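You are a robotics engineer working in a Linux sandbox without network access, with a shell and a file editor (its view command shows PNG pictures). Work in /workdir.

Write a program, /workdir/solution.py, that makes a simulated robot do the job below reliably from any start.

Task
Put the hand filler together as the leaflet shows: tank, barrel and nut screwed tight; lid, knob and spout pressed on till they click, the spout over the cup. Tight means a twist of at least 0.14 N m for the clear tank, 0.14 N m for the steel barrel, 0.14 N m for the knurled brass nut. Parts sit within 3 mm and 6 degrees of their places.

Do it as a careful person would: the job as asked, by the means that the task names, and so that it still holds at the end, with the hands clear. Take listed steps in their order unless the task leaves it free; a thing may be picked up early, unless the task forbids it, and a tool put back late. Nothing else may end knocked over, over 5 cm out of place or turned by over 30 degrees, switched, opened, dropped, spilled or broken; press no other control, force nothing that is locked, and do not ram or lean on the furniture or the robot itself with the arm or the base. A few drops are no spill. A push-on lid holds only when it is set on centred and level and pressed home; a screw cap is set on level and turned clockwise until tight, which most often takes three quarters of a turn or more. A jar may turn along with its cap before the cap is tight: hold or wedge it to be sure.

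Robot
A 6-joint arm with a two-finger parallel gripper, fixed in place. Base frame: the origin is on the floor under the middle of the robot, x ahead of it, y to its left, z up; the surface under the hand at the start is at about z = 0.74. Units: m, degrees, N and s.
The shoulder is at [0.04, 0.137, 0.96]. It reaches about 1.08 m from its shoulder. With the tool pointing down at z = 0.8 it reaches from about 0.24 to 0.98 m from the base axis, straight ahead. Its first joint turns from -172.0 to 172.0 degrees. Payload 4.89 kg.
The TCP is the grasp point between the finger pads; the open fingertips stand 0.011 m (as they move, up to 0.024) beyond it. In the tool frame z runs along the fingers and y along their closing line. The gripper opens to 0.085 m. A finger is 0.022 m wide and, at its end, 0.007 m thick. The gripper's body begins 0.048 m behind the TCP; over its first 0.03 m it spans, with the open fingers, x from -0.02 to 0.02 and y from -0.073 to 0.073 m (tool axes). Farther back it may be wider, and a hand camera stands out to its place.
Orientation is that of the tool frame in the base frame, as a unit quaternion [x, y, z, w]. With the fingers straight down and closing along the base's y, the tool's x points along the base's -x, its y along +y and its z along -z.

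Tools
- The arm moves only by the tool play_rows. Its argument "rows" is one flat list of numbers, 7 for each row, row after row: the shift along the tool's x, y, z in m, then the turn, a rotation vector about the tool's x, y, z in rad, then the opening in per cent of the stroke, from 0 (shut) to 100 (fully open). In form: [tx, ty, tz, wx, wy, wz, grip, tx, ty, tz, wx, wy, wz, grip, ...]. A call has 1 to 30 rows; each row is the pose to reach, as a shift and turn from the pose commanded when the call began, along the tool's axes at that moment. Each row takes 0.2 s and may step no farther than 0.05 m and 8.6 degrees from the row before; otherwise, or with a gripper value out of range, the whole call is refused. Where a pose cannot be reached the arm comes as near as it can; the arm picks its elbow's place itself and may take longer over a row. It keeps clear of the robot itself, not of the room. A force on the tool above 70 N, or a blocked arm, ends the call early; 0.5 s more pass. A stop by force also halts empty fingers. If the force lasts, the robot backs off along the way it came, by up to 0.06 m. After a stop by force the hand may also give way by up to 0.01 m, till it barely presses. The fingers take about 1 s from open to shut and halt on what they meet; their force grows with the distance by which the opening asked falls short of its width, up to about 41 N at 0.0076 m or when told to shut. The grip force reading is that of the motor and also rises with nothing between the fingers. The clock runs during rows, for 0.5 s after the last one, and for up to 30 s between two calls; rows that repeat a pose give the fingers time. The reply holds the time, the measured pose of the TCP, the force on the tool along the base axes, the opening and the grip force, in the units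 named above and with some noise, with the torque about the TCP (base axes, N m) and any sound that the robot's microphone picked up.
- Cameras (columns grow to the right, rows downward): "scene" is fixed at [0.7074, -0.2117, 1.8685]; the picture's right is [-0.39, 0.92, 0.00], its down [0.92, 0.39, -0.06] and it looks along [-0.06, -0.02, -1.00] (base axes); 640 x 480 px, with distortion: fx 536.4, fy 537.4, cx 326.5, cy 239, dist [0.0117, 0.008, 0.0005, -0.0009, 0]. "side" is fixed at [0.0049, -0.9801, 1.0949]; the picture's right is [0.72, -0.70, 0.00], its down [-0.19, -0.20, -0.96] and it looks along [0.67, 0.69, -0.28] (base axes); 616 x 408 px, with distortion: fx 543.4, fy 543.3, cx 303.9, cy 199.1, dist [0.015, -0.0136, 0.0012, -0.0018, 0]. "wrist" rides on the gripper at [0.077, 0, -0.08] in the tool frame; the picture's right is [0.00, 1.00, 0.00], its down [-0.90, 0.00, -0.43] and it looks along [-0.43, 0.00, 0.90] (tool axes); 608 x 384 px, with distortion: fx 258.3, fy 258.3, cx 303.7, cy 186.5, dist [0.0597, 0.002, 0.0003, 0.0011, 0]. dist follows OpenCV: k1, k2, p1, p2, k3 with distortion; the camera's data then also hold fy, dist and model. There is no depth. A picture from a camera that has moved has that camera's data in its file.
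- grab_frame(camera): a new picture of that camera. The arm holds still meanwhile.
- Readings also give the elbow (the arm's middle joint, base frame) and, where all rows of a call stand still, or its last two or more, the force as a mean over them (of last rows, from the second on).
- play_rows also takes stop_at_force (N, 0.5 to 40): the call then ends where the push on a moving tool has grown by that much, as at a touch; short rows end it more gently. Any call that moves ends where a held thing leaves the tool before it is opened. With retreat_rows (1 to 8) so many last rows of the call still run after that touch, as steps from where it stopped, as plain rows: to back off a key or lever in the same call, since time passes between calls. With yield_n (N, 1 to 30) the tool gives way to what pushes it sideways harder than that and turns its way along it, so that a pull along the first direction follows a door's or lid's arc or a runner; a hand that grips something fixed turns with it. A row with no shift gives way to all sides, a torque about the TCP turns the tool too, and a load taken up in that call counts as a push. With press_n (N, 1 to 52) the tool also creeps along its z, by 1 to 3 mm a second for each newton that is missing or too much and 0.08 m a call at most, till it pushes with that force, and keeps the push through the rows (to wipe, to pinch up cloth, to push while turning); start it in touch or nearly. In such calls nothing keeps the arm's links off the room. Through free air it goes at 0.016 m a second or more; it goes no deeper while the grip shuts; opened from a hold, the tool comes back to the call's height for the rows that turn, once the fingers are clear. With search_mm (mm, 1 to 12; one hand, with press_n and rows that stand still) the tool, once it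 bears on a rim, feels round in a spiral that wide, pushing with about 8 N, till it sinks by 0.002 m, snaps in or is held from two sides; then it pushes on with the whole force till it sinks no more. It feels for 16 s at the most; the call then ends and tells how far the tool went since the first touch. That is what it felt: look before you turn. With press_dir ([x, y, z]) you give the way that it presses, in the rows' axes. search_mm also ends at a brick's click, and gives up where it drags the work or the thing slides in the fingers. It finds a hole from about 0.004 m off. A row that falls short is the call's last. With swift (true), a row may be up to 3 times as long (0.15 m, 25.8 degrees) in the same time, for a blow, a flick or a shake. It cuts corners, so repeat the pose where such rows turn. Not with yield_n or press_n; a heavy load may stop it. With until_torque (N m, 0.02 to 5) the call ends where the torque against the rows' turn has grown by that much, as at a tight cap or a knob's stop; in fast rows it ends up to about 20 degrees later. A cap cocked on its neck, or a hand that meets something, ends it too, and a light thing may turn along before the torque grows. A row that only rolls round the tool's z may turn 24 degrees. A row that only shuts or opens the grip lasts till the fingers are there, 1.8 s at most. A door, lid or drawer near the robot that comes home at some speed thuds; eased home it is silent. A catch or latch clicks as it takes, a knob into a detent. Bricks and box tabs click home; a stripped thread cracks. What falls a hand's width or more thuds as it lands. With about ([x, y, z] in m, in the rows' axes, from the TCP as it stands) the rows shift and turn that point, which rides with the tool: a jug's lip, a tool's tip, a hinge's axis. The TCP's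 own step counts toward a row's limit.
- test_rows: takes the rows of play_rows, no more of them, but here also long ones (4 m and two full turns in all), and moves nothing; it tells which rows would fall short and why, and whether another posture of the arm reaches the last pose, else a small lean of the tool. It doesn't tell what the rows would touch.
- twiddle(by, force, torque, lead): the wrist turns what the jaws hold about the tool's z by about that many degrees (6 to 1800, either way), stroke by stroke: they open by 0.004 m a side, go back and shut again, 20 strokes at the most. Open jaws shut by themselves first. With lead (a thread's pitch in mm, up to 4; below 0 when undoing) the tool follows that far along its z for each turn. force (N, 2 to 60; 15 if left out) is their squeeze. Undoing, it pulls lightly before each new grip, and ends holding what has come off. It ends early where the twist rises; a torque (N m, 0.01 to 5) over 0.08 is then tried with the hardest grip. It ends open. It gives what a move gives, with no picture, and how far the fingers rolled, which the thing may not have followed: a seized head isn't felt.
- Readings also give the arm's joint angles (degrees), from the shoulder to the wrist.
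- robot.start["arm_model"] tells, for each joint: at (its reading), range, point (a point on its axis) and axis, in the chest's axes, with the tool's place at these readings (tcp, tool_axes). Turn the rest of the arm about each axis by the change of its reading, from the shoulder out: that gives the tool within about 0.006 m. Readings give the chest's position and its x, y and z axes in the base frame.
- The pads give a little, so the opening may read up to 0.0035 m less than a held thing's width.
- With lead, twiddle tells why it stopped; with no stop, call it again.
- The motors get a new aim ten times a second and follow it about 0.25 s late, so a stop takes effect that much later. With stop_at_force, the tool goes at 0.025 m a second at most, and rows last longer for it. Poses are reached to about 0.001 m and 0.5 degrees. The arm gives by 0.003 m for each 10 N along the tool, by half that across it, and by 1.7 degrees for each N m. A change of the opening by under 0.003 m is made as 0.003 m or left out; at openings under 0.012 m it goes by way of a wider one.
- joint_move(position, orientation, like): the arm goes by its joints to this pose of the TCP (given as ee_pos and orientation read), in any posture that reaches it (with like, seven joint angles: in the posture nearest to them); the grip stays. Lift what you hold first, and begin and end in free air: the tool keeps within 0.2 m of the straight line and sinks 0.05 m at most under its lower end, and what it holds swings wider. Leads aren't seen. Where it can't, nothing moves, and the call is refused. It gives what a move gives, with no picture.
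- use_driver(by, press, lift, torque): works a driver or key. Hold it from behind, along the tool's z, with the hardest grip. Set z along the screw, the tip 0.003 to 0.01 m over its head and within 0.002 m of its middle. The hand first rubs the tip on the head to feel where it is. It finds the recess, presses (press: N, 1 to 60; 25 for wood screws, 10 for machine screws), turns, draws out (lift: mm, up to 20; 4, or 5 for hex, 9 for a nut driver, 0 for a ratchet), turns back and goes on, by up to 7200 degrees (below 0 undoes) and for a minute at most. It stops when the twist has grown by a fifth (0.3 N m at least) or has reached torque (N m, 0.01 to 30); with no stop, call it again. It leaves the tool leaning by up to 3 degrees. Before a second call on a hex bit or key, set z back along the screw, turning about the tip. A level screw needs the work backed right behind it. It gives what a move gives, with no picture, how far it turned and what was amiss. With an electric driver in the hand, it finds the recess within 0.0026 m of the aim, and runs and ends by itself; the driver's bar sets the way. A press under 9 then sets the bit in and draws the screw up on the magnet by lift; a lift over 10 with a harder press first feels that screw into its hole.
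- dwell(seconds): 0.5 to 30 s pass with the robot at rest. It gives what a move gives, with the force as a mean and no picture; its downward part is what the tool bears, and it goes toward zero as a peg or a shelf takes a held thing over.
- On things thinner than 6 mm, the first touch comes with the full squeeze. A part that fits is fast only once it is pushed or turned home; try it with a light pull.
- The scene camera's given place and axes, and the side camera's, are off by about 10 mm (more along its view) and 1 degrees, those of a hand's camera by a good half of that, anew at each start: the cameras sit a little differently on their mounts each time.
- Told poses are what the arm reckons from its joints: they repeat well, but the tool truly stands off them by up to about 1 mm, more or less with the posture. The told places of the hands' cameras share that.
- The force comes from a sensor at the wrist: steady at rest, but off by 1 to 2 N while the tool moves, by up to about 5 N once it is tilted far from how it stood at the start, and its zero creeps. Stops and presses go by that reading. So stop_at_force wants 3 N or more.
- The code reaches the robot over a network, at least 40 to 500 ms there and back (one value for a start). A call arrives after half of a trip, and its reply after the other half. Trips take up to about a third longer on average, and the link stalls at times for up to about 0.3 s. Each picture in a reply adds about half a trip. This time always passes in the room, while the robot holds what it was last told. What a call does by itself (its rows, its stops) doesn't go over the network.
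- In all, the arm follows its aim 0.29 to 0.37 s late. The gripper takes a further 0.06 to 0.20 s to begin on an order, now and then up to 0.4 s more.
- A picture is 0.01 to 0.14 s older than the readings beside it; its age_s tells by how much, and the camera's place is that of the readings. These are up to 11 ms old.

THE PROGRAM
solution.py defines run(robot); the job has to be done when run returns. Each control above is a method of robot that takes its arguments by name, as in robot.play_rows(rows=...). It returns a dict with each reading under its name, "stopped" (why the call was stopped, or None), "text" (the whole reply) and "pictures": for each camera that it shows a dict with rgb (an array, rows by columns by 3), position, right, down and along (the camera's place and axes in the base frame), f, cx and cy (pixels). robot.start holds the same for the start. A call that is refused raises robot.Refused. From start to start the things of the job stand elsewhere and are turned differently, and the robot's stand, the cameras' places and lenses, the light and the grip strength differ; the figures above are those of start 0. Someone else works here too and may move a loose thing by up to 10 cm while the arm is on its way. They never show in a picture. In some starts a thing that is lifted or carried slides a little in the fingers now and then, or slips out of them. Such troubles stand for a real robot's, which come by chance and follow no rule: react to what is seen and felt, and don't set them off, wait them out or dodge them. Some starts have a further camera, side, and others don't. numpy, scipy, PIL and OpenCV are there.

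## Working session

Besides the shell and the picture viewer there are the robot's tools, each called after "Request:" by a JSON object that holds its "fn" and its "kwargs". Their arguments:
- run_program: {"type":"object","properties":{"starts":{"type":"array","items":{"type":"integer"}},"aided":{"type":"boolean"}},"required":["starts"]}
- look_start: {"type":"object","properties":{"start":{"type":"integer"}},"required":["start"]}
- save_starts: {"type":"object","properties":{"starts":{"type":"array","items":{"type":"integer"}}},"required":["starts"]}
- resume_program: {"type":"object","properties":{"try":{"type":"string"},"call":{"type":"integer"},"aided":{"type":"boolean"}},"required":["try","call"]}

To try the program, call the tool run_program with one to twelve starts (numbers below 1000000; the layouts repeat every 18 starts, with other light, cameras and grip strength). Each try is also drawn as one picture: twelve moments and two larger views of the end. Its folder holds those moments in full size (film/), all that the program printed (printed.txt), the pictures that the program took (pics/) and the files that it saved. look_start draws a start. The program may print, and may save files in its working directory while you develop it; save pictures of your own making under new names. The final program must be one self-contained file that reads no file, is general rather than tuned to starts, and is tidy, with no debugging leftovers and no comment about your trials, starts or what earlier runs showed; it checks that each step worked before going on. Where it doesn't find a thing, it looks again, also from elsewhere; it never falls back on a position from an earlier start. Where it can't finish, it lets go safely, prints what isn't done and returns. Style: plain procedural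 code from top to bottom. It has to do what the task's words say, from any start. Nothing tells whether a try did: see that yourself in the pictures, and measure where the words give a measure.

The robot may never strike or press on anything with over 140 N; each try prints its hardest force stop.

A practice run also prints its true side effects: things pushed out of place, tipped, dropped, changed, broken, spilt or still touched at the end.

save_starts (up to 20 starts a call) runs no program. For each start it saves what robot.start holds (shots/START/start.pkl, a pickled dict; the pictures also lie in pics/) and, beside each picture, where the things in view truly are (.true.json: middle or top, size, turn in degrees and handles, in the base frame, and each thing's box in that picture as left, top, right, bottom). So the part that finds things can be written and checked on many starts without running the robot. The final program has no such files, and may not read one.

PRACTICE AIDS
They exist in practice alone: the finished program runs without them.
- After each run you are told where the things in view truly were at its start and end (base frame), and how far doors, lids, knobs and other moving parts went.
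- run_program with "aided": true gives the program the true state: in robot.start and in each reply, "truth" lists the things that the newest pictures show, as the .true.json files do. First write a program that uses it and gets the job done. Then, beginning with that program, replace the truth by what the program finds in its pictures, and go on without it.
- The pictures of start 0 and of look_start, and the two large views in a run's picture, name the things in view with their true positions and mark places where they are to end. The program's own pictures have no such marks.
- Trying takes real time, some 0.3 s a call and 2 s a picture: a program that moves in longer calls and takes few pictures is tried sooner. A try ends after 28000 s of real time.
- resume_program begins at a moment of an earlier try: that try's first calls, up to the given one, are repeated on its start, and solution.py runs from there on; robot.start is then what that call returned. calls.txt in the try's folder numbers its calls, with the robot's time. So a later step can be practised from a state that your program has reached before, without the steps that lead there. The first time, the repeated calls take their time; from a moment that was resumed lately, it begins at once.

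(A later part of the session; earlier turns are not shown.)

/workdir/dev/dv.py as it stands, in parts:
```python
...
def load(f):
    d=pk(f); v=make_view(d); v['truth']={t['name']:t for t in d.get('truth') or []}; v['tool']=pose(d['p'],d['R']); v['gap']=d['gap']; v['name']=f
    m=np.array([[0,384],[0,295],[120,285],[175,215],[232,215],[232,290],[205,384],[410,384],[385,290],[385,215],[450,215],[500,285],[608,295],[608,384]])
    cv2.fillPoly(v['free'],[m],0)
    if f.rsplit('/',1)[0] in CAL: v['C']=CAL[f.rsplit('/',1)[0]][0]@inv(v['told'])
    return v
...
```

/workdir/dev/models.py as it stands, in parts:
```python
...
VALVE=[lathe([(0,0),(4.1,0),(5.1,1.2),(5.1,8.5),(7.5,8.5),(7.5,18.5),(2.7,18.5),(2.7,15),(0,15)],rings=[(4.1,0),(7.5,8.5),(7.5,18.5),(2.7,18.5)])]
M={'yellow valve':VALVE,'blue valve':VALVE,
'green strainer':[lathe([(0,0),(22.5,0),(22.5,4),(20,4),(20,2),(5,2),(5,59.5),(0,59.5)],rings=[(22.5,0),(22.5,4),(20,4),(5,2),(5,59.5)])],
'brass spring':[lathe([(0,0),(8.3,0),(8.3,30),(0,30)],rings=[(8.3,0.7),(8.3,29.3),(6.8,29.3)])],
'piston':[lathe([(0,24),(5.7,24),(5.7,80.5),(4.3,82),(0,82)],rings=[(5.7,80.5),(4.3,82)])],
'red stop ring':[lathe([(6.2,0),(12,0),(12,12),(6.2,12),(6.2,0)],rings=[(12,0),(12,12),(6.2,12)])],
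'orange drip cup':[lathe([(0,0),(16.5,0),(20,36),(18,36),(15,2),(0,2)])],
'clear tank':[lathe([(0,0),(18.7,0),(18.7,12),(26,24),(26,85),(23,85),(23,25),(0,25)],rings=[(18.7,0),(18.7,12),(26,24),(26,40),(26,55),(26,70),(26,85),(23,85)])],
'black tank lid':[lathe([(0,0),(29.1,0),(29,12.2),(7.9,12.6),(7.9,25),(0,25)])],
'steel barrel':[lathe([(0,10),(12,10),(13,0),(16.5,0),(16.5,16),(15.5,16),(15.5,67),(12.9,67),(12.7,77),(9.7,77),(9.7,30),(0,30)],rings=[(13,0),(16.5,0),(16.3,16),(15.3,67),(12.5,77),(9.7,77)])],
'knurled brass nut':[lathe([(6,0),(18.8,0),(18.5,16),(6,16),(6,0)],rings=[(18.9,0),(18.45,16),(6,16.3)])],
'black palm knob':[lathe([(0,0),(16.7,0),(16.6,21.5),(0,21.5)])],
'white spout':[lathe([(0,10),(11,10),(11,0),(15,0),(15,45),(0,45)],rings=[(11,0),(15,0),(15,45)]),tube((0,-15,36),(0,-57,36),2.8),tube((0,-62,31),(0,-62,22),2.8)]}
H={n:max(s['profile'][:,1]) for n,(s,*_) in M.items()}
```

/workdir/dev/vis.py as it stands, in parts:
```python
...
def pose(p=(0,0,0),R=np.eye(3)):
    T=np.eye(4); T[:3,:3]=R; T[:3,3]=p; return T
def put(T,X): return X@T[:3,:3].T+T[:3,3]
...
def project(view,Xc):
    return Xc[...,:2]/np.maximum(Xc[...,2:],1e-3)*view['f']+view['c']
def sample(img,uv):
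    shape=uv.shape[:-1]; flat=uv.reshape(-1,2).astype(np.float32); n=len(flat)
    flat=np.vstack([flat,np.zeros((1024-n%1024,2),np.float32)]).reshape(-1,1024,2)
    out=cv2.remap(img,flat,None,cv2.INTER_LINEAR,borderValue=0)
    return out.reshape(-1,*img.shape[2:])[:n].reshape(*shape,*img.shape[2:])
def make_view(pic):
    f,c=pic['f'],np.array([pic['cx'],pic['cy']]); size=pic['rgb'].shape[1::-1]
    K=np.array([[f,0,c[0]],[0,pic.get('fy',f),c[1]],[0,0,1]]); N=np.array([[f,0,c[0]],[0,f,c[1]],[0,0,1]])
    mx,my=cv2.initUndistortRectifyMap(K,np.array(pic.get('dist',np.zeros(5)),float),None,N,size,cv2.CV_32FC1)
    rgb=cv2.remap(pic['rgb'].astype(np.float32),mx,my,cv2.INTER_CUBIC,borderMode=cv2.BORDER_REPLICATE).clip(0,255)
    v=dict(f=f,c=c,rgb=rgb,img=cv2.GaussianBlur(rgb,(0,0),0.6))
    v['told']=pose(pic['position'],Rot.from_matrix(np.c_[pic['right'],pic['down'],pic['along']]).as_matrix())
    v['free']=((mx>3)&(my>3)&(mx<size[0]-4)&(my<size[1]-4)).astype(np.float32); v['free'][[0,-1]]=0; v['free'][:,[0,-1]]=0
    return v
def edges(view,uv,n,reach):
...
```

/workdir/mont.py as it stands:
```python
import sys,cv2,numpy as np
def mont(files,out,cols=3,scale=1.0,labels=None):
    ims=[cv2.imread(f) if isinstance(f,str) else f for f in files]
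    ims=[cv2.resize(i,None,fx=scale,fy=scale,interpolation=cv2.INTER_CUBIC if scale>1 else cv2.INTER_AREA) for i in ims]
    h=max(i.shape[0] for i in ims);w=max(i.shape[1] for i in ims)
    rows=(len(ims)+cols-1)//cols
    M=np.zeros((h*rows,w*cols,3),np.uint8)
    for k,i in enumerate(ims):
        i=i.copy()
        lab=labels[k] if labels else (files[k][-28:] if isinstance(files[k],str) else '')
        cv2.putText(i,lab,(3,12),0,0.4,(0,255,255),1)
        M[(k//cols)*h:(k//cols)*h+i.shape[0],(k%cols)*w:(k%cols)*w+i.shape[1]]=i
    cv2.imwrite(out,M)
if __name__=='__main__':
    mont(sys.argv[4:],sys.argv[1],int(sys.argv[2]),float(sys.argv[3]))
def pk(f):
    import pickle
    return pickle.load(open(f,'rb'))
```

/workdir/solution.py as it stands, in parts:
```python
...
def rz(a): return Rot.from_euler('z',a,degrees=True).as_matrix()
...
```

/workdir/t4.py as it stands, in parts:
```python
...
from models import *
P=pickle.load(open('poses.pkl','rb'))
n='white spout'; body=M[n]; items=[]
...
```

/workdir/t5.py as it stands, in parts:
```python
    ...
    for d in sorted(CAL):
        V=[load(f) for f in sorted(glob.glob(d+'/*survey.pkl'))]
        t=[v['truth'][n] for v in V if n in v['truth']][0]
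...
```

View /workdir/v/a.png

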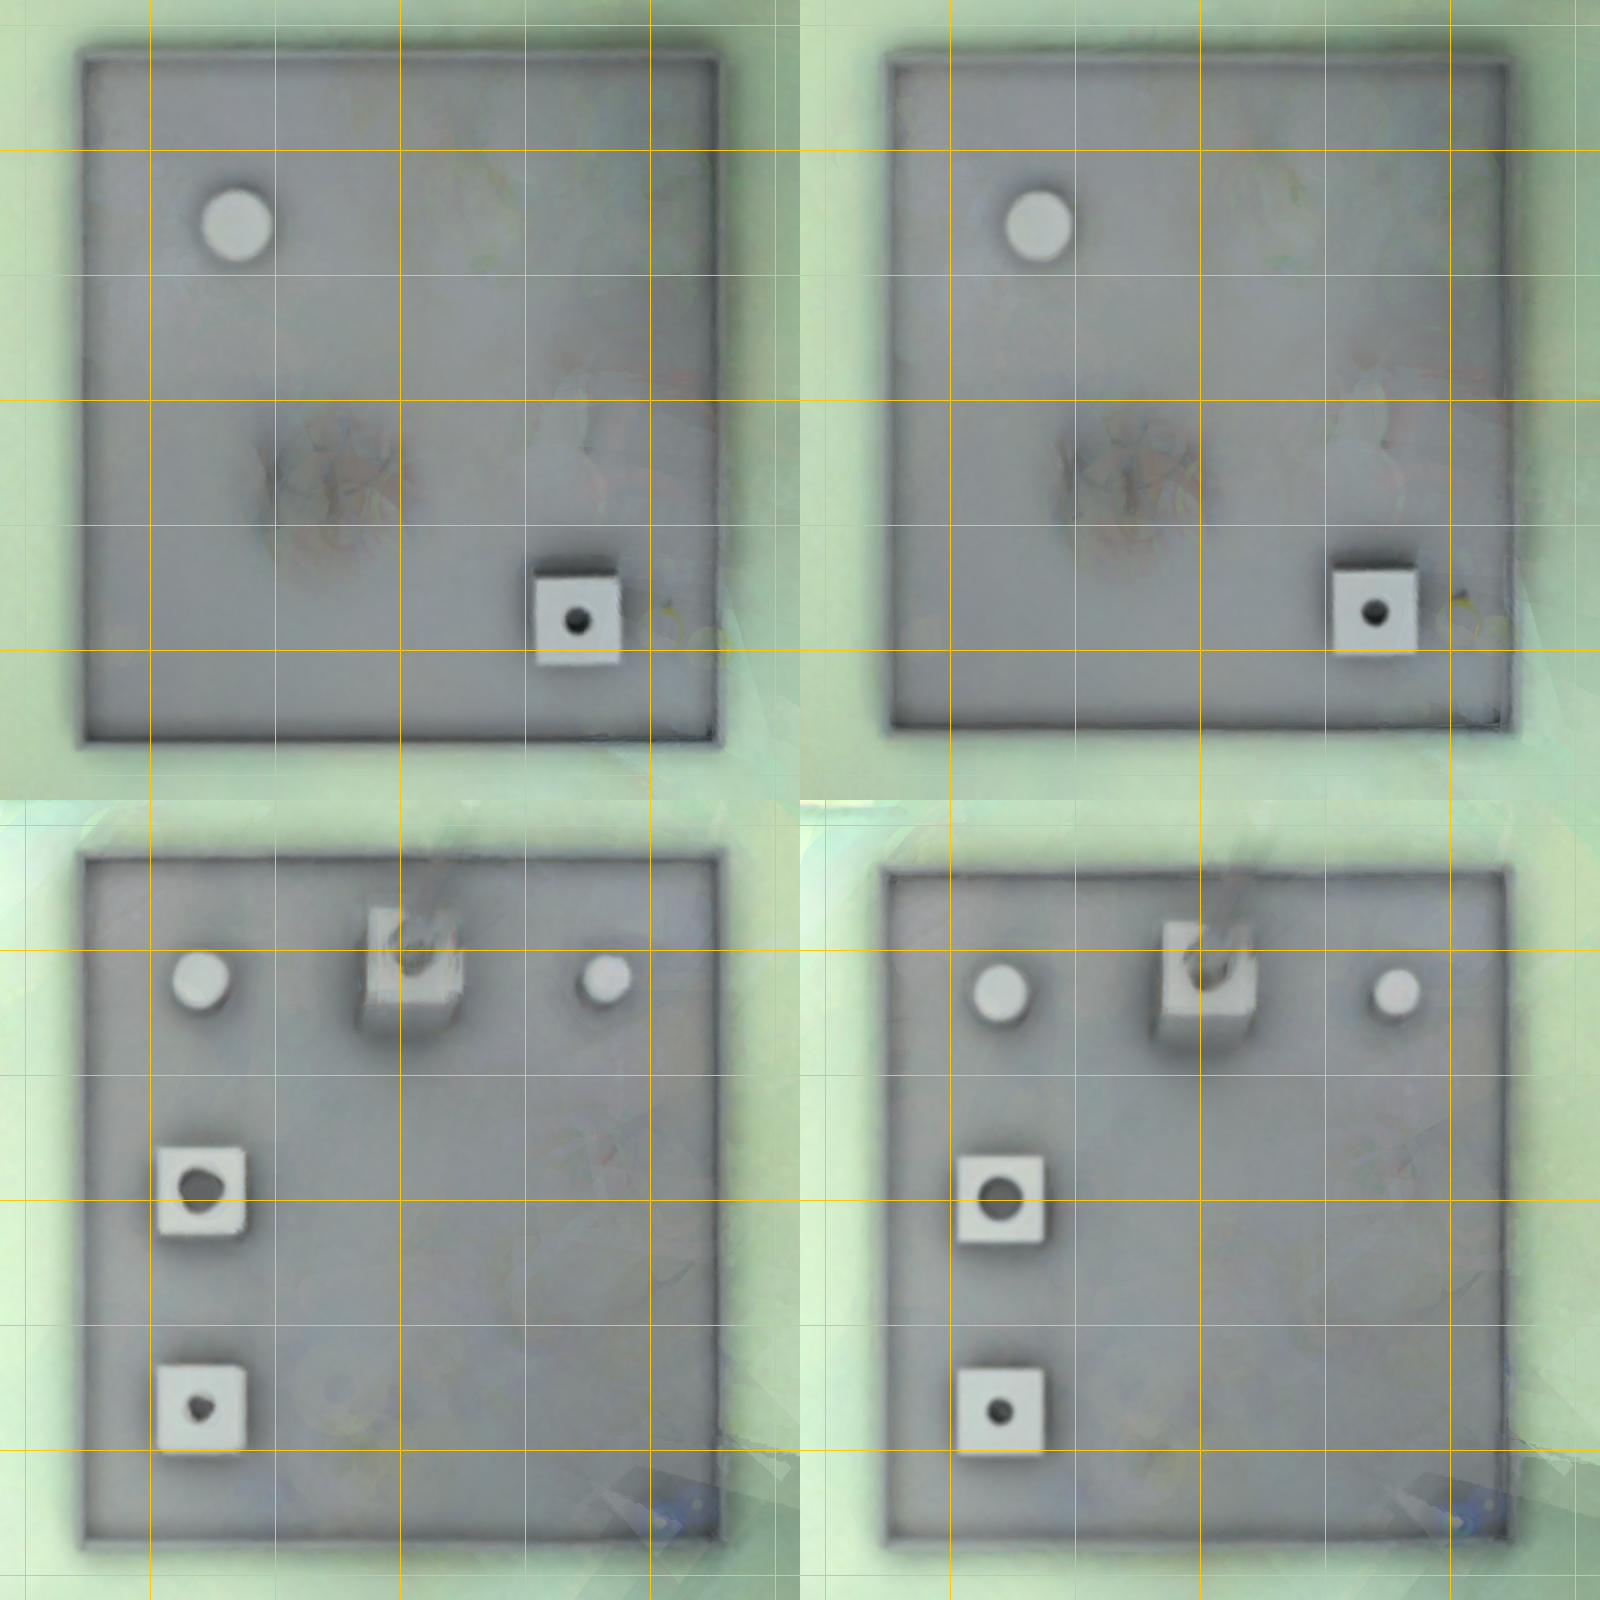

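```bash
cd /workdir
cat > t6.py <<'E'
from dev.dv import *
from models import *
P=pickle.load(open('poses.pkl','rb'))
core={'yellow valve':[(5,16)],'blue valve':[(5,16)],'green strainer':[(0,30),(0,45)],'brass spring':[(6,15)],'piston':[(0,50),(0,70)],'red stop ring':[(9,10)],'orange drip cup':[(12,25)],'clear tank':[(12,40),(12,65)],'black tank lid':[(20,12)],'steel barrel':[(6,25),(6,55)],'knurled brass nut':[(12,14)],'black palm knob':[(8,15)],'white spout':[(6,20),(6,35)]}
A={}
for d in sorted(CAL):
    V=[load(f) for f in sorted(glob.glob(d+'/*survey.pkl'))]
    tabs=[]
    for v in V:
        im=v['img']; g=im[...,1]/(0.5*(im[...,0]+im[...,2])+1); m=(g>1.1)&(g<1.5)&(v['free']>0)&(im[...,1]>60)
        tab=np.median(im[m],0); tabs.append(tab)
        for n,c in core.items():
            if (d,n) not in P: continue
            X=put(P[d,n],np.array([(r*np.cos(a),r*np.sin(a),z) for r,z in c for a in np.arange(6)*np.pi/3])/1000)
            uv=project(v,put(v['C'],X))
            if sample(v['free'],uv).min()<1: continue
            A.setdefault(n,[]).append(sample(im,uv)/tab)
        for n,T,X in [('teal',CAL[d][1],[(-80,-40,12),(0,-40,12),(30,-20,12)]),('bar',CAL[d][1],[(-36,28,42),(36,28,42)])]+[('board',pose([*t['centre'][:2],.74],rz(t['yaw'])),[(-110,-120,6),(30,-120,6),(-110,120,6),(30,40,6)]) for k,t in v['truth'].items() if 'board' in k]:
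            uv=project(v,put(v['C'],put(T,np.array(X)/1000)))
            if sample(v['free'],uv).min()<1: continue
            A.setdefault(n,[]).append(sample(im,uv)/tab)
        A.setdefault('table',[]).append(im[m][::2000]/tab)
    print(d,np.round(np.median(tabs,0)),np.round([t[1] for t in tabs]))
for n,a in A.items():
    a=np.vstack(a)*[0.78,1,0.8]; L=a.mean(1); ch=a/a.sum(1,keepdims=True)*3; u=ch[:,0]-ch[:,2]; w=ch[:,1]-1
    q=lambda x: np.percentile(x,[5,25,50,75,95]).round(2)
    print('%-18s L'%n,q(L),'r-b',q(u),'g',q(w))
E
python t6.py
```

```text
runs/006_start10 [122. 141. 122.] [139. 153. 136. 132. 143. 153.]
runs/007_start36 [154. 170. 146.] [162. 161. 165. 170. 170. 190. 188.]
runs/007_start37 [121. 132. 108.] [132. 124. 146. 130. 136. 129. 148.]
runs/007_start38 [123. 143. 124.] [141. 166. 150. 143. 139. 142. 155.]
runs/007_start39 [126. 158. 136.] [139. 147. 151. 164. 158. 158. 188.]
runs/007_start42 [158. 180. 159.] [169. 180. 180. 175. 184. 162. 203.]
runs/007_start43 [132. 153. 136.] [147. 142. 152. 153. 156. 153. 166.]
runs/008_start40 [123. 139. 116.] [138. 142. 132. 127. 139. 145. 155.]
runs/008_start41 [117. 129. 104.] [123. 119. 137. 132. 126. 129. 143.]
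runs/008_start44 [117. 141. 128.] [140. 149. 136. 141. 143. 138. 157.]
runs/008_start45 [146. 160. 130.] [160. 147. 157. 148. 163. 165. 198.]
runs/008_start47 [130. 150. 132.] [142. 147. 139. 152. 150. 152. 163.]
runs/008_start48 [128. 153. 137.] [153. 157. 140. 136. 150. 165. 155.]
runs/008_start49 [151. 166. 144.] [166. 145. 164. 152. 166. 179. 190.]
runs/008_start50 [143. 171. 156.] [176. 163. 165. 171. 167. 173. 196.]
runs/008_start51 [140. 162. 141.] [169. 162. 156. 157. 160. 164. 178.]
runs/008_start52 [143. 159. 129.] [141. 159. 170. 150. 154. 165. 180.]
runs/008_start53 [105. 123. 108.] [112. 117. 121. 127. 123. 123. 127.]
green strainer     L [0.27 0.32 0.44 0.55 0.67] r-b [-0.32 -0.26 -0.19 -0.16 -0.12] g [0.47 0.63 0.69 0.8  0.9 ]
clear tank         L [0.81 0.93 0.98 1.01 1.19] r-b [-0.05 -0.04 -0.03 -0.03 -0.02] g [0.07 0.07 0.08 0.08 0.09]
table              L [0.57 0.79 0.86 0.91 0.97] r-b [-0.05 -0.03 -0.02 -0.02 -0.01] g [0.15 0.16 0.16 0.17 0.18]
yellow valve       L [0.63 0.78 0.86 0.94 1.06] r-b [0.7  0.82 0.94 1.02 1.12] g [0.23 0.26 0.3  0.32 0.35]
black tank lid     L [0.27 0.31 0.37 0.47 0.55] r-b [-0.03 -0.02 -0.01  0.01  0.02] g [0.06 0.06 0.07 0.08 0.08]
board              L [0.53 0.62 0.67 0.7  0.83] r-b [-0.1  -0.09 -0.08 -0.07 -0.04] g [0.07 0.07 0.08 0.08 0.09]
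orange drip cup    L [0.2  0.24 0.32 0.48 0.81] r-b [0.36 1.17 1.77 2.18 2.26] g [-0.28 -0.21 -0.13 -0.08 -0.01]
red stop ring      L [0.42 0.5  0.54 0.57 0.61] r-b [1.05 1.11 1.15 1.2  1.31] g [-0.47 -0.42 -0.4  -0.38 -0.35]
black palm knob    L [0.26 0.3  0.35 0.4  0.58] r-b [-0.03 -0.01 -0.    0.01  0.03] g [0.06 0.07 0.07 0.08 0.09]
teal               L [0.39 0.47 0.54 0.6  0.73] r-b [-0.46 -0.42 -0.39 -0.31 -0.21] g [0.12 0.15 0.17 0.19 0.2 ]
bar                L [0.94 1.1  1.24 1.5  1.68] r-b [-0.08 -0.01  0.    0.02  0.05] g [0.06 0.07 0.08 0.08 0.09]
brass spring       L [0.28 0.37 0.44 0.52 0.66] r-b [0.46 0.67 0.81 0.91 1.1 ] g [0.11 0.13 0.15 0.16 0.18]
piston             L [0.41 0.47 0.5  0.53 0.66] r-b [-0.13 -0.11 -0.1  -0.05  0.15] g [-0.02  0.07  0.07  0.08  0.09]
steel barrel       L [0.72 0.82 0.88 0.96 1.35] r-b [-0.05 -0.    0.02  0.04  0.05] g [0.07 0.08 0.09 0.09 0.1 ]
knurled brass nut  L [0.6  0.68 0.71 0.8  1.3 ] r-b [0.36 1.1  1.13 1.15 1.18] g [0.2  0.25 0.26 0.27 0.28]
white spout        L [0.97 1.17 1.27 1.34 1.42] r-b [0.01 0.03 0.03 0.05 0.06] g [0.07 0.08 0.08 0.08 0.09]
```

```bash
mkdir -p /workdir/src; cd /workdir/src; cat > a_geometry.py <<'E'
"""Puts the hand filler together, part by part, in the order of its leaflet.

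Every thing is found by fitting its outline to pictures of the wrist camera. Every grasp and path is
checked against those fitted shapes, and every step by the fingers' gap, the force, sound or a new look.
Shapes are written down in millimetres; everything else is in metres, and poses are 4 x 4 matrices.
"""
import cv2
import numpy as np
from scipy import ndimage
from scipy.spatial.transform import Rotation

MM = 0.001
TABLE = 0.74
UP = np.array([0.0, 0.0, 1.0])


# ---------------------------------------------------------------- poses

def unit(v):
    return v / np.maximum(np.linalg.norm(v, axis=-1, keepdims=True), 1e-12)


def pose(p=(0, 0, 0), R=np.eye(3)):
    T = np.eye(4)
    T[:3, :3], T[:3, 3] = R, p
    return T


def nudge(d):
    """The pose of a shift d[:3] and a rotation vector d[3:]."""
    return pose(d[:3], cv2.Rodrigues(np.array(d[3:6], float))[0])


def spin(degrees, axis=2):
    return nudge(np.eye(6)[3 + axis] * np.radians(degrees))


def put(T, X):
    return X @ np.swapaxes(T[..., :3, :3], -1, -2) + (T[:3, 3] if T.ndim == 2 else T[..., None, :3, 3])


def inv(T):
    return pose(-T[:3, :3].T @ T[:3, 3], T[:3, :3].T)


def shifted(T, d):
    T = T.copy()
    T[..., :3, 3] += d
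    return T


def angle(a, b):
    return np.degrees(np.arccos(np.clip((unit(a) * unit(b)).sum(-1), -1, 1)))


def bearing(p):
    """Direction and distance of a place from the arm's first joint."""
    x, y = p[..., 0] - BASE[0], p[..., 1] - BASE[1]
    return np.degrees(np.arctan2(y, x)), np.hypot(x, y)


def place_at(azimuth, reach, z=TABLE):
    a = np.radians(azimuth)
    return np.array([BASE[0] + reach * np.cos(a), BASE[1] + reach * np.sin(a), z])


def lattice(half, step):
    """Offsets on a grid that reaches half[k] to either side along each axis."""
    axes = [np.arange(-round(h / step), round(h / step) + 1) * step for h in half]
    return np.stack(np.meshgrid(*axes, indexing='ij'), -1).reshape(-1, 3)


# ---------------------------------------------------------------- the arm

BASE = np.array([0.06, 0.0, 0.96])
UPPER, FORE, SIDE, WRIST, HAND = 0.425, 0.392, 0.134, 0.0998, 0.2421
LOW, HIGH = np.radians([[-168, -93, 10, -62, 14, -168], [168, 110, 156, 268, 166, 168]])
DOWN = spin(180, 1)
CAMERA = pose((0.077, 0, -0.08)) @ spin(-25.5, 1) @ spin(90)


def arm_points(q):
    """Elbow, end of the forearm and the two wrist crossings, for rows of joint angles."""
    pitch = q[:, 1] + q[:, 2] - q[:, 3]
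    zero = 0 * pitch
    elbow = UPPER * np.c_[np.sin(q[:, 1]), zero, np.cos(q[:, 1])]
    fore = elbow + FORE * np.c_[np.sin(q[:, 1] + q[:, 2]), zero, np.cos(q[:, 1] + q[:, 2])]
    first = fore + [0, SIDE, 0]
    second = first + WRIST * np.c_[np.cos(pitch), zero, -np.sin(pitch)]
    swing = Rotation.from_euler('z', q[:, :1]).as_matrix()
    return BASE + np.stack([elbow, fore, first, second], 1) @ swing.transpose(0, 2, 1)


def forward(q):
    hand = np.c_[q[:, 1] + q[:, 2] - q[:, 3], np.pi / 2 - q[:, 4], -q[:, 5]]
    T = np.tile(np.eye(4), (len(q), 1, 1))
    T[:, :3, :3] = (Rotation.from_euler('z', q[:, :1]) * Rotation.from_euler('YXZ', hand)).as_matrix() @ DOWN[:3, :3]
    T[:, :3, 3] = arm_points(q)[:, 3] + HAND * T[:, :3, 2]
    return T


def inverse(T):
    """Joint angles for tool poses, and whether each lies within the joints' ranges."""
    T = T.reshape(-1, 4, 4)
    W = T[:, :3, 3] - HAND * T[:, :3, 2] - BASE
    rho = np.maximum(np.hypot(W[:, 0], W[:, 1]), SIDE + 1e-6)
    q1 = np.arctan2(W[:, 1], W[:, 0]) - np.arcsin(SIDE / rho)
    M = Rotation.from_euler('z', -q1[:, None]).as_matrix() @ T[:, :3, :3] @ DOWN[:3, :3]
    pitch = np.arctan2(M[:, 0, 2], M[:, 2, 2])
    x, z = np.sqrt(rho ** 2 - SIDE ** 2) - WRIST * np.cos(pitch), W[:, 2] + WRIST * np.sin(pitch)
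    q3 = np.arccos(np.clip((x * x + z * z - UPPER ** 2 - FORE ** 2) / (2 * UPPER * FORE), -1, 1))
    q2 = np.arctan2(x, z) - np.arctan2(FORE * np.sin(q3), UPPER + FORE * np.cos(q3))
    q5, q6 = np.pi / 2 + np.arcsin(np.clip(M[:, 1, 2], -1, 1)), -np.arctan2(M[:, 1, 0], M[:, 1, 1])
    q = np.c_[q1, q2, q3, q2 + q3 - pitch, q5, q6]
    return q, np.all((q > LOW) & (q < HIGH), axis=1)


def tip_reach(gap):
    """How far the fingertips stand beyond the TCP at this opening."""
    return np.sqrt(0.0575 ** 2 - (gap / 2 - 0.0055) ** 2) - 0.033


def hand_balls(gap):
    """Fingers, linkage, palm and camera as balls (x, y, z, radius) in the tool frame."""
    y, z = gap / 2 / MM, tip_reach(gap) / MM
    finger = [(x, y + 3.6, z - s, 3.6) for x in (-7.4, -2.5, 2.5, 7.4) for s in (3.6, 8.5, 14, 20, 27, 34)]
    finger += [(x, y + t, z - 0.7, 0.7) for x in (-10.3, 0, 10.3) for t in (0.7, 6.3)]
    finger += [(x, y + t, z - s, r) for x in (-6, 6) for t, s, r in ((7.5, 24, 7), (11, 34, 9), (14, 44, 11), (24, 51, 10))]
    finger += [(x, (y + 20) * k + 16 * (1 - k), (z - 54) * k - 80 * (1 - k), 12) for x in (-9, 9) for k in (0.3, 0.7)]
    finger += [(0, (y + 28) * k + 60 * (1 - k), (z - 54) * k - 84 * (1 - k), 15) for k in (0, 0.5)] + [(0, 38, -88, 22)]
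    body = [(0, 0, -103, 42), (0, 0, -135, 46), (0, 0, -175, 48), (0, 0, -210, 50), (-38, 0, -112, 26),
            (54, 0, -106, 16), (82, 0, -91, 26)]
    return np.array(finger + [(x, -y, z, r) for x, y, z, r in finger] + body) * MM


# ---------------------------------------------------------------- solids

def lathe(profile, rings=None, at=np.eye(4), bore=0):
    """A turned solid: its (radius, height) corners, and those of them that show as circles."""
    profile = np.array(profile, float) * MM
    rings = profile[profile[:, 0] > 0] if rings is None else np.array(rings, float).reshape(-1, 2) * MM
    points, ways = [np.zeros((0, 3))], [np.zeros((0, 3))]
    for k, (r, z) in enumerate(rings):
        a = np.linspace(0, 2 * np.pi, int(np.clip(r * 2 * np.pi / 0.0015, 24, 72)), endpoint=False) + k
        points.append(np.c_[r * np.cos(a), r * np.sin(a), 0 * a + z])
        ways.append(np.c_[-np.sin(a), np.cos(a), 0 * a])
    walls = [(max(r0, r1), z0, z1) for (r0, z0), (r1, z1) in zip(profile, profile[1:]) if z1 - z0 > 0.9 * MM]
    skin = [(r * np.cos(a), r * np.sin(a), z) for r, z in profile for a in np.arange(12) * np.pi / 6]
    return dict(T=at, profile=profile, walls=walls, bore=bore * MM, points=np.vstack(points), ways=np.vstack(ways),
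                skin=np.unique(skin, axis=0))


def tube(start, axis, length, r):
    return lathe([(0, 0), (r, 0), (r, length), (0, length)], [], pose(np.array(start) * MM) @ axis)


def block(x0, x1, y0, y1, z0, z1, step=3, at=np.eye(4)):
    """A box with sample points, step apart, on its upper and upright edges."""
    low, high = np.array([[x0, y0, z0], [x1, y1, z1]]) * MM
    half = (high - low) / 2
    points, ways = [], []
    for k in range(3):
        t = np.linspace(-1, 1, int(2 * half[k] / MM / step) + 2)[1:-1]
        for a, b in ((-1, -1), (-1, 1), (1, -1), (1, 1)):
            edge = np.roll(np.c_[t, 0 * t + a, 0 * t + b], k, axis=1)
            edge = edge[edge[:, 2] > -1]
            points.append(edge * half)
            ways.append(0 * edge + np.eye(3)[k])
    return dict(T=at @ pose((low + high) / 2), half=half, points=np.vstack(points), ways=np.vstack(ways),
                skin=lattice((1, 1, 1), 1) * half)


def standing(body, T):
    """The solids of a body that stands at T."""
    return [dict(solid, T=T @ solid['T']) for solid in body]


def skin(solids):
    return np.vstack([put(solid['T'], solid['skin']) for solid in solids])


def beyond(*excess):
    """Signed distance from a box, given by how much a point exceeds its half sizes."""
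    return np.sqrt(sum(np.maximum(e, 0) ** 2 for e in excess)) + np.minimum(np.maximum.reduce(excess), 0)


def distance(solid, X):
    x, y, z = np.moveaxis(put(inv(solid['T']), X), -1, 0)
    if 'half' in solid:
        return beyond(*(np.abs(c) - h for c, h in zip((x, y, z), solid['half'])))
    rho = np.hypot(x, y)
    inside = solid['bore'] - rho if solid['bore'] else -1.0
    return np.minimum.reduce([beyond(np.maximum(rho - r, inside), np.maximum(z0 - z, z - z1))
                              for r, z0, z1 in solid['walls']])


def hidden(solid, X, eye):
    """Which of the points X the solid hides from the eye."""
    T = inv(solid['T'])
    a = put(T, X)
    d = unit(put(T, eye) - a)
    if 'half' in solid:
        d, h = np.where(np.abs(d) < 1e-9, 1e-9, d), solid['half'] - 1e-4
        t0, t1 = (-h - a) / d, (h - a) / d
        return np.maximum(np.minimum(t0, t1).max(1), 0) < np.maximum(t0, t1).min(1)
    (r0, z0), (r1, z1) = solid['profile'][:-1].T, solid['profile'][1:].T
    dz = np.where(np.abs(z1 - z0) < 1e-6, 1e-6, z1 - z0)
    u, v = r0 + (r1 - r0) / dz * (a[:, 2:] - z0), (r1 - r0) / dz * d[:, 2:]
    A = d[:, :1] ** 2 + d[:, 1:2] ** 2 - v * v + 1e-12
    B = a[:, :1] * d[:, :1] + a[:, 1:2] * d[:, 1:2] - u * v
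    square = B * B - A * (a[:, :1] ** 2 + a[:, 1:2] ** 2 - u * u)
    t = (-B + np.sqrt(np.maximum(square, 0)) * np.array([-1, 1])[:, None, None]) / A
    s = (a[:, 2:] + t * d[:, 2:] - z0) / dz
    return ((square > 0) & (t > 0.8 * MM) & (s >= 0) & (s <= 1)).any((0, 2))


def outline(body, eye):
    """Points and directions of the edges of a body that can be seen from the eye."""
    points, ways = [], []
    for solid in body:
        X, D = [solid['points']], [solid['ways']]
        e = put(inv(solid['T']), eye)
        corners = solid.get('profile', [])
        for (r0, z0), (r1, z1) in zip(corners, corners[1:]):
            c = (r0 + (r1 - r0) / (z1 - z0) * (e[2] - z0)) / (np.hypot(e[0], e[1]) + 1e-9) if z1 - z0 > 2 * MM else 1
            if abs(c) < 0.97:
                t = np.linspace(0, 1, int((z1 - z0) / 0.0015) + 3)[1:-1, None]
                for a in np.arctan2(e[1], e[0]) + np.arccos(c) * np.array([-1, 1]):
                    u, v = np.array([[r0 * np.cos(a), r0 * np.sin(a), z0], [r1 * np.cos(a), r1 * np.sin(a), z1]])
                    X.append(u + t * (v - u))
                    D.append(0 * t + unit(v - u))
        points.append(put(solid['T'], np.vstack(X)))
        ways.append(np.vstack(D) @ solid['T'][:3, :3].T)
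    X, D = np.vstack(points), np.vstack(ways)
    for solid in body:
        seen = ~hidden(solid, X, eye)
        X, D = X[seen], D[seen]
    return X, D
E
cat > b_things.py <<'E'


# ---------------------------------------------------------------- the things of the job

def boss(x, y, z, r, height, hole=0):
    corners = [(r, 0), (r, height), (hole, height), (hole, 0)]
    return lathe(corners, corners[:3 if hole else 2], pose(np.array([x, y, z]) * MM))


def circle(x, y, z, r):
    return lathe([(r, -1), (r, 0)], [(r, 0)], pose(np.array([x, y, z]) * MM))


def holder(x, y, half, top, hole):
    return [block(x - half, x + half, y - half, y + half, 6, top), circle(x, y, top, hole)]


TRAY = [block(-130, 130, -140, 140, 0, 6, 999), block(-130, -126, -140, 140, 0, 10, 8), block(126, 130, -140, 140, 0, 10, 8),
        block(-130, 130, -140, -136, 0, 10, 8), block(-130, 130, 136, 140, 0, 10, 8)]
LEAN = spin(-28, 0)

FIXTURES = {
    'foot': [block(-110, 110, -70, 70, 0, 11), block(-100, 100, 3, 53, 11, 42), boss(-72, 28, 42, 13, 10, 5.4),
             boss(0, 28, 42, 10.2, 10, 5.4), boss(72, 28, 42, 9.3, 10, 5.5), circle(72, -34, 11, 17.8)],
    'parts board': TRAY + [boss(-65, 70, 6, 13.7, 7)] + holder(70, -85, 17, 18, 5.5),
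    'fittings board': (TRAY + [boss(-80, 85, 6, 11, 7), boss(80, 85, 6, 9.5, 7)] + holder(0, 85, 18, 30, 9.8)
                       + holder(-80, 0, 17, 18, 9) + holder(-80, -85, 17, 18, 5.5)),
    'leaflet': [block(-210, 210, 0, 2, 1, 298, 6, LEAN), block(-210, 210, -1, 0, 0, 1, 6)],
}


def part(body, seat, mouth, holds, tint, shade, fit='set', round_=True, either_end=False):
    """seat: its bottom in the foot's frame; mouth: the height of its bottom where it first meets its seat;
    holds: the (radius, from, to) bands that the fingers may take; tint and shade: its colour and brightness."""
    outer = skin(body)
    height = outer[:, 2].max()
    return dict(body=body, seat=np.array(seat) * MM, mouth=mouth * MM, holds=np.array(holds) * MM, tint=np.array(tint),
                shade=shade, fit=fit, round=round_, either_end=either_end, skin=outer, height=height,
                middle=UP * height / 2, radius=np.hypot(outer[:, 0], outer[:, 1]).max())


VALVE = [lathe([(0, 0), (4.1, 0), (5.1, 1.2), (5.1, 8.7), (7.5, 8.7), (7.5, 18.7), (2.7, 18.7), (2.7, 15), (0, 15)],
               [(4.1, 0), (7.5, 8.7), (7.5, 18.7), (2.7, 18.7)])]
BARREL = [lathe([(0, 10), (11.5, 10), (13, 0), (16.5, 0), (16.5, 16), (15.5, 16), (15.5, 67), (12.9, 67), (12.7, 77),
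                 (9.7, 77), (9.7, 14), (0, 14)], [(13, 0), (16.5, 0), (16.3, 16), (15.3, 67), (12.5, 77), (9.7, 77)])]
TANK = [lathe([(0, 20), (14, 20), (15, 0), (18.7, 0), (18.7, 12), (26, 24), (26, 85), (23.2, 85), (23.2, 25), (0, 25)],
              [(18.7, 0), (18.7, 12), (26, 40), (26, 55), (26, 70), (26, 85), (23.2, 85)], bore=23.2)]
SPRING = [lathe([(0, 0), (8.3, 0), (8.3, 30), (0, 30)], [(8.3, 0.7), (8.3, 29.3)])]
STRAINER = [lathe([(0, 0), (22.5, 0), (22.5, 4.4), (19.5, 4.4), (19.5, 2), (5.8, 2), (5.8, 59.5), (0, 59.5)],
                  [(22.5, 0), (22.5, 4.4), (19.5, 4.4), (5.8, 2), (5.6, 59.5)])]
PISTON = [lathe([(0, 0), (9, 0), (9, 12), (5.9, 12), (5.9, 80.5), (4.7, 82), (0, 82)], [(9, 0), (9, 12), (5.9, 80.5), (4.7, 82)])]
LID = [lathe([(0, 7), (26.3, 7), (26.3, 0), (29.1, 0), (29, 12.4), (7.9, 12.6), (7.9, 25.4), (0, 25.4)],
             [(26.3, 0), (29.1, 0), (29, 12.4), (7.9, 12.6), (7.9, 25.4)])]
NUT = [lathe([(6.1, 10), (13.5, 10), (13.5, 0), (18.9, 0), (18.5, 16), (6.1, 16), (6.1, 10)],
             [(6.1, 10), (13.5, 0), (18.9, 0), (18.45, 16), (6.1, 16)])]
RING = [lathe([(6.2, 0), (12, 0), (12, 12), (6.2, 12), (6.2, 0)], [(6.2, 0), (12, 0), (12, 12), (6.2, 12)])]
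KNOB = [lathe([(0, 12), (6.5, 12), (6.5, 0), (16.7, 0), (16.6, 21.7), (0, 21.7)], [(6.5, 0), (16.7, 0), (16.6, 21.7)])]
CUP = [lathe([(0, 0), (16.7, 0), (18.4, 18), (20.1, 36), (17.7, 36), (14.7, 4), (0, 4)], [(16.7, 0), (20.1, 36), (17.7, 36), (14.7, 4)])]
SPOUT = [lathe([(0, 20), (11, 20), (11, 0), (15, 0), (15, 45), (0, 45)], [(11, 0), (15, 0), (15, 45)]),
         tube((0, -15, 36), spin(90, 0), 44, 2.7), tube((0, -62, 22), np.eye(4), 11, 2.6)]

PARTS = {
    'blue valve': part(VALVE, (72, 28, 43), 52, [(7.5, 9, 18.5)], (-1.15, -0.25), (0.25, 1.1)),
    'yellow valve': part(VALVE, (-72, 28, 43), 52, [(7.5, 9, 18.5)], (0.95, 0.22), (0.4, 1.3)),
    'barrel': part(BARREL, (0, 28, 42), 52, [(15.5, 17, 66)], (0.02, 0.01), (0.7, 2), 'screw'),
    'tank': part(TANK, (-72, 28, 42), 62, [(26, 25, 85)], (-0.01, 0.01), (0.8, 1.5), 'screw'),
    'spring': part(SPRING, (0, 28, 56), 119, [(8.3, 1, 29)], (0.8, 0.07), (0.25, 0.9), 'sink', either_end=True),
    'strainer': part(STRAINER, (-72, 28, 66), 127, [(6, 8, 59)], (-0.17, 0.55), (0.2, 0.9)),
    'piston': part(PISTON, (0, 28, 86), 119, [(5.9, 20, 80)], (-0.05, 0), (0.3, 2)),
    'lid': part(LID, (-72, 28, 120), 127, [(7.9, 14, 25), (29.1, 0.5, 12)], (0.01, -0.01), (0.15, 0.52), 'press'),
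    'nut': part(NUT, (0, 28, 109), 168, [(18.8, 0.5, 15.5)], (1.12, 0.18), (0.3, 1.4), 'screw'),
    'ring': part(RING, (0, 28, 125), 168, [(12, 0.5, 11.5)], (1.15, -0.47), (0.2, 0.9), either_end=True),
    'knob': part(KNOB, (0, 28, 156), 168, [(16.7, 0.5, 21)], (0.01, -0.01), (0.15, 0.5), 'press'),
    'cup': part(CUP, (72, -34, 7), 11, [(20, 29, 36)], (1.6, -0.2), (0.15, 1.0)),
    'spout': part(SPOUT, (72, 28, 42), 62, [(15, 1, 44)], (0.05, 0), (1.0, 2), 'press', round_=False),
}
E
cat > ../bld.sh <<'E'
#!/bin/sh
cd /workdir; cat src/[a-z]_*.py > ${1:-solution.py}
E
chmod +x ../bld.sh; cd ..; ./bld.sh sol.py; python - <<'E'
from sol import *
import sys; sys.path.insert(0,'dev')
import kin,glob,pickle
from mont import *
q=np.random.uniform(LOW,HIGH,(5,6)); p,R=kin.forward(q); T=forward(q); print(abs(T[:,:3,3]-p).max(),abs(T[:,:3,:3]-R).max()); print(CAMERA.round(3))
CAL=pickle.load(open('cal.pkl','rb')); N=CAL['runs/006_start10'][0]
ims=[]
for f in ['runs/006_start10/01_survey.pkl','runs/009_start10/02_over.pkl','runs/014_start10/04_over.pkl']+glob.glob('runs/017_start10/*after.pkl')[:1]:
    d=pk(f); K=np.array([[d['f'],0,d['cx']],[0,d['fy'],d['cy']],[0,0,1]])
    im=cv2.undistort(d['rgb'][:,:,::-1],K,np.array(d['dist'])); im=cv2.resize((255*(im/255)**0.6).astype(np.uint8),None,fx=1.5,fy=1.5)
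    C=N@inv(pose(d['position'],np.c_[d['right'],d['down'],d['along']]))@pose(d['p'],d['R'])
    B=hand_balls(d['gap']); X=put(C,B[:,:3])
    for x,r in zip(X,B[:,3]):
        if x[2]>0.02: cv2.circle(im,tuple(((x[:2]/x[2]*d['f']+K[:2,2])*1.5).astype(int).tolist()),int(r/x[2]*d['f']*1.5),(255,0,255),1)
    ims.append(im)
mont(ims,'v/a.png',2)
ims=[]
for f in ['runs/014_start10/02_s.pkl','runs/015_start10/02_s.pkl','runs/016_start10/02_s.pkl','runs/017_start10/02_s.pkl']:
    d=pk(f); K=np.array([[d['f'],0,d['cx']],[0,d['fy'],d['cy']],[0,0,1]])
    im=cv2.resize((255*(d['rgb'][:,:,::-1]/255)**0.6).astype(np.uint8),None,fx=4,fy=4,interpolation=cv2.INTER_CUBIC)
    C=inv(pose(d['position'],np.c_[d['right'],d['down'],d['along']]))@pose(d['p'],d['R'])
    B=hand_balls(d['gap']); X=put(C,B[:,:3]); 
    for x,r in zip(X,B[:,3]):
        cv2.circle(im,tuple(((x[:2]/x[2]*d['f']+K[:2,2])*4).astype(int).tolist()),int(r/x[2]*d['f']*4),(255,0,255),1)
    ims.append(im[:760,1050:1650])
mont(ims,'v/b.png',4,0.8)
E
```

```text
2.220446049250313e-16 4.440892098500626e-16
[[ 0.    -0.903 -0.431  0.077]
 [ 1.     0.     0.     0.   ]
 [ 0.    -0.431  0.903 -0.08 ]
 [ 0.     0.     0.     1.   ]]
```

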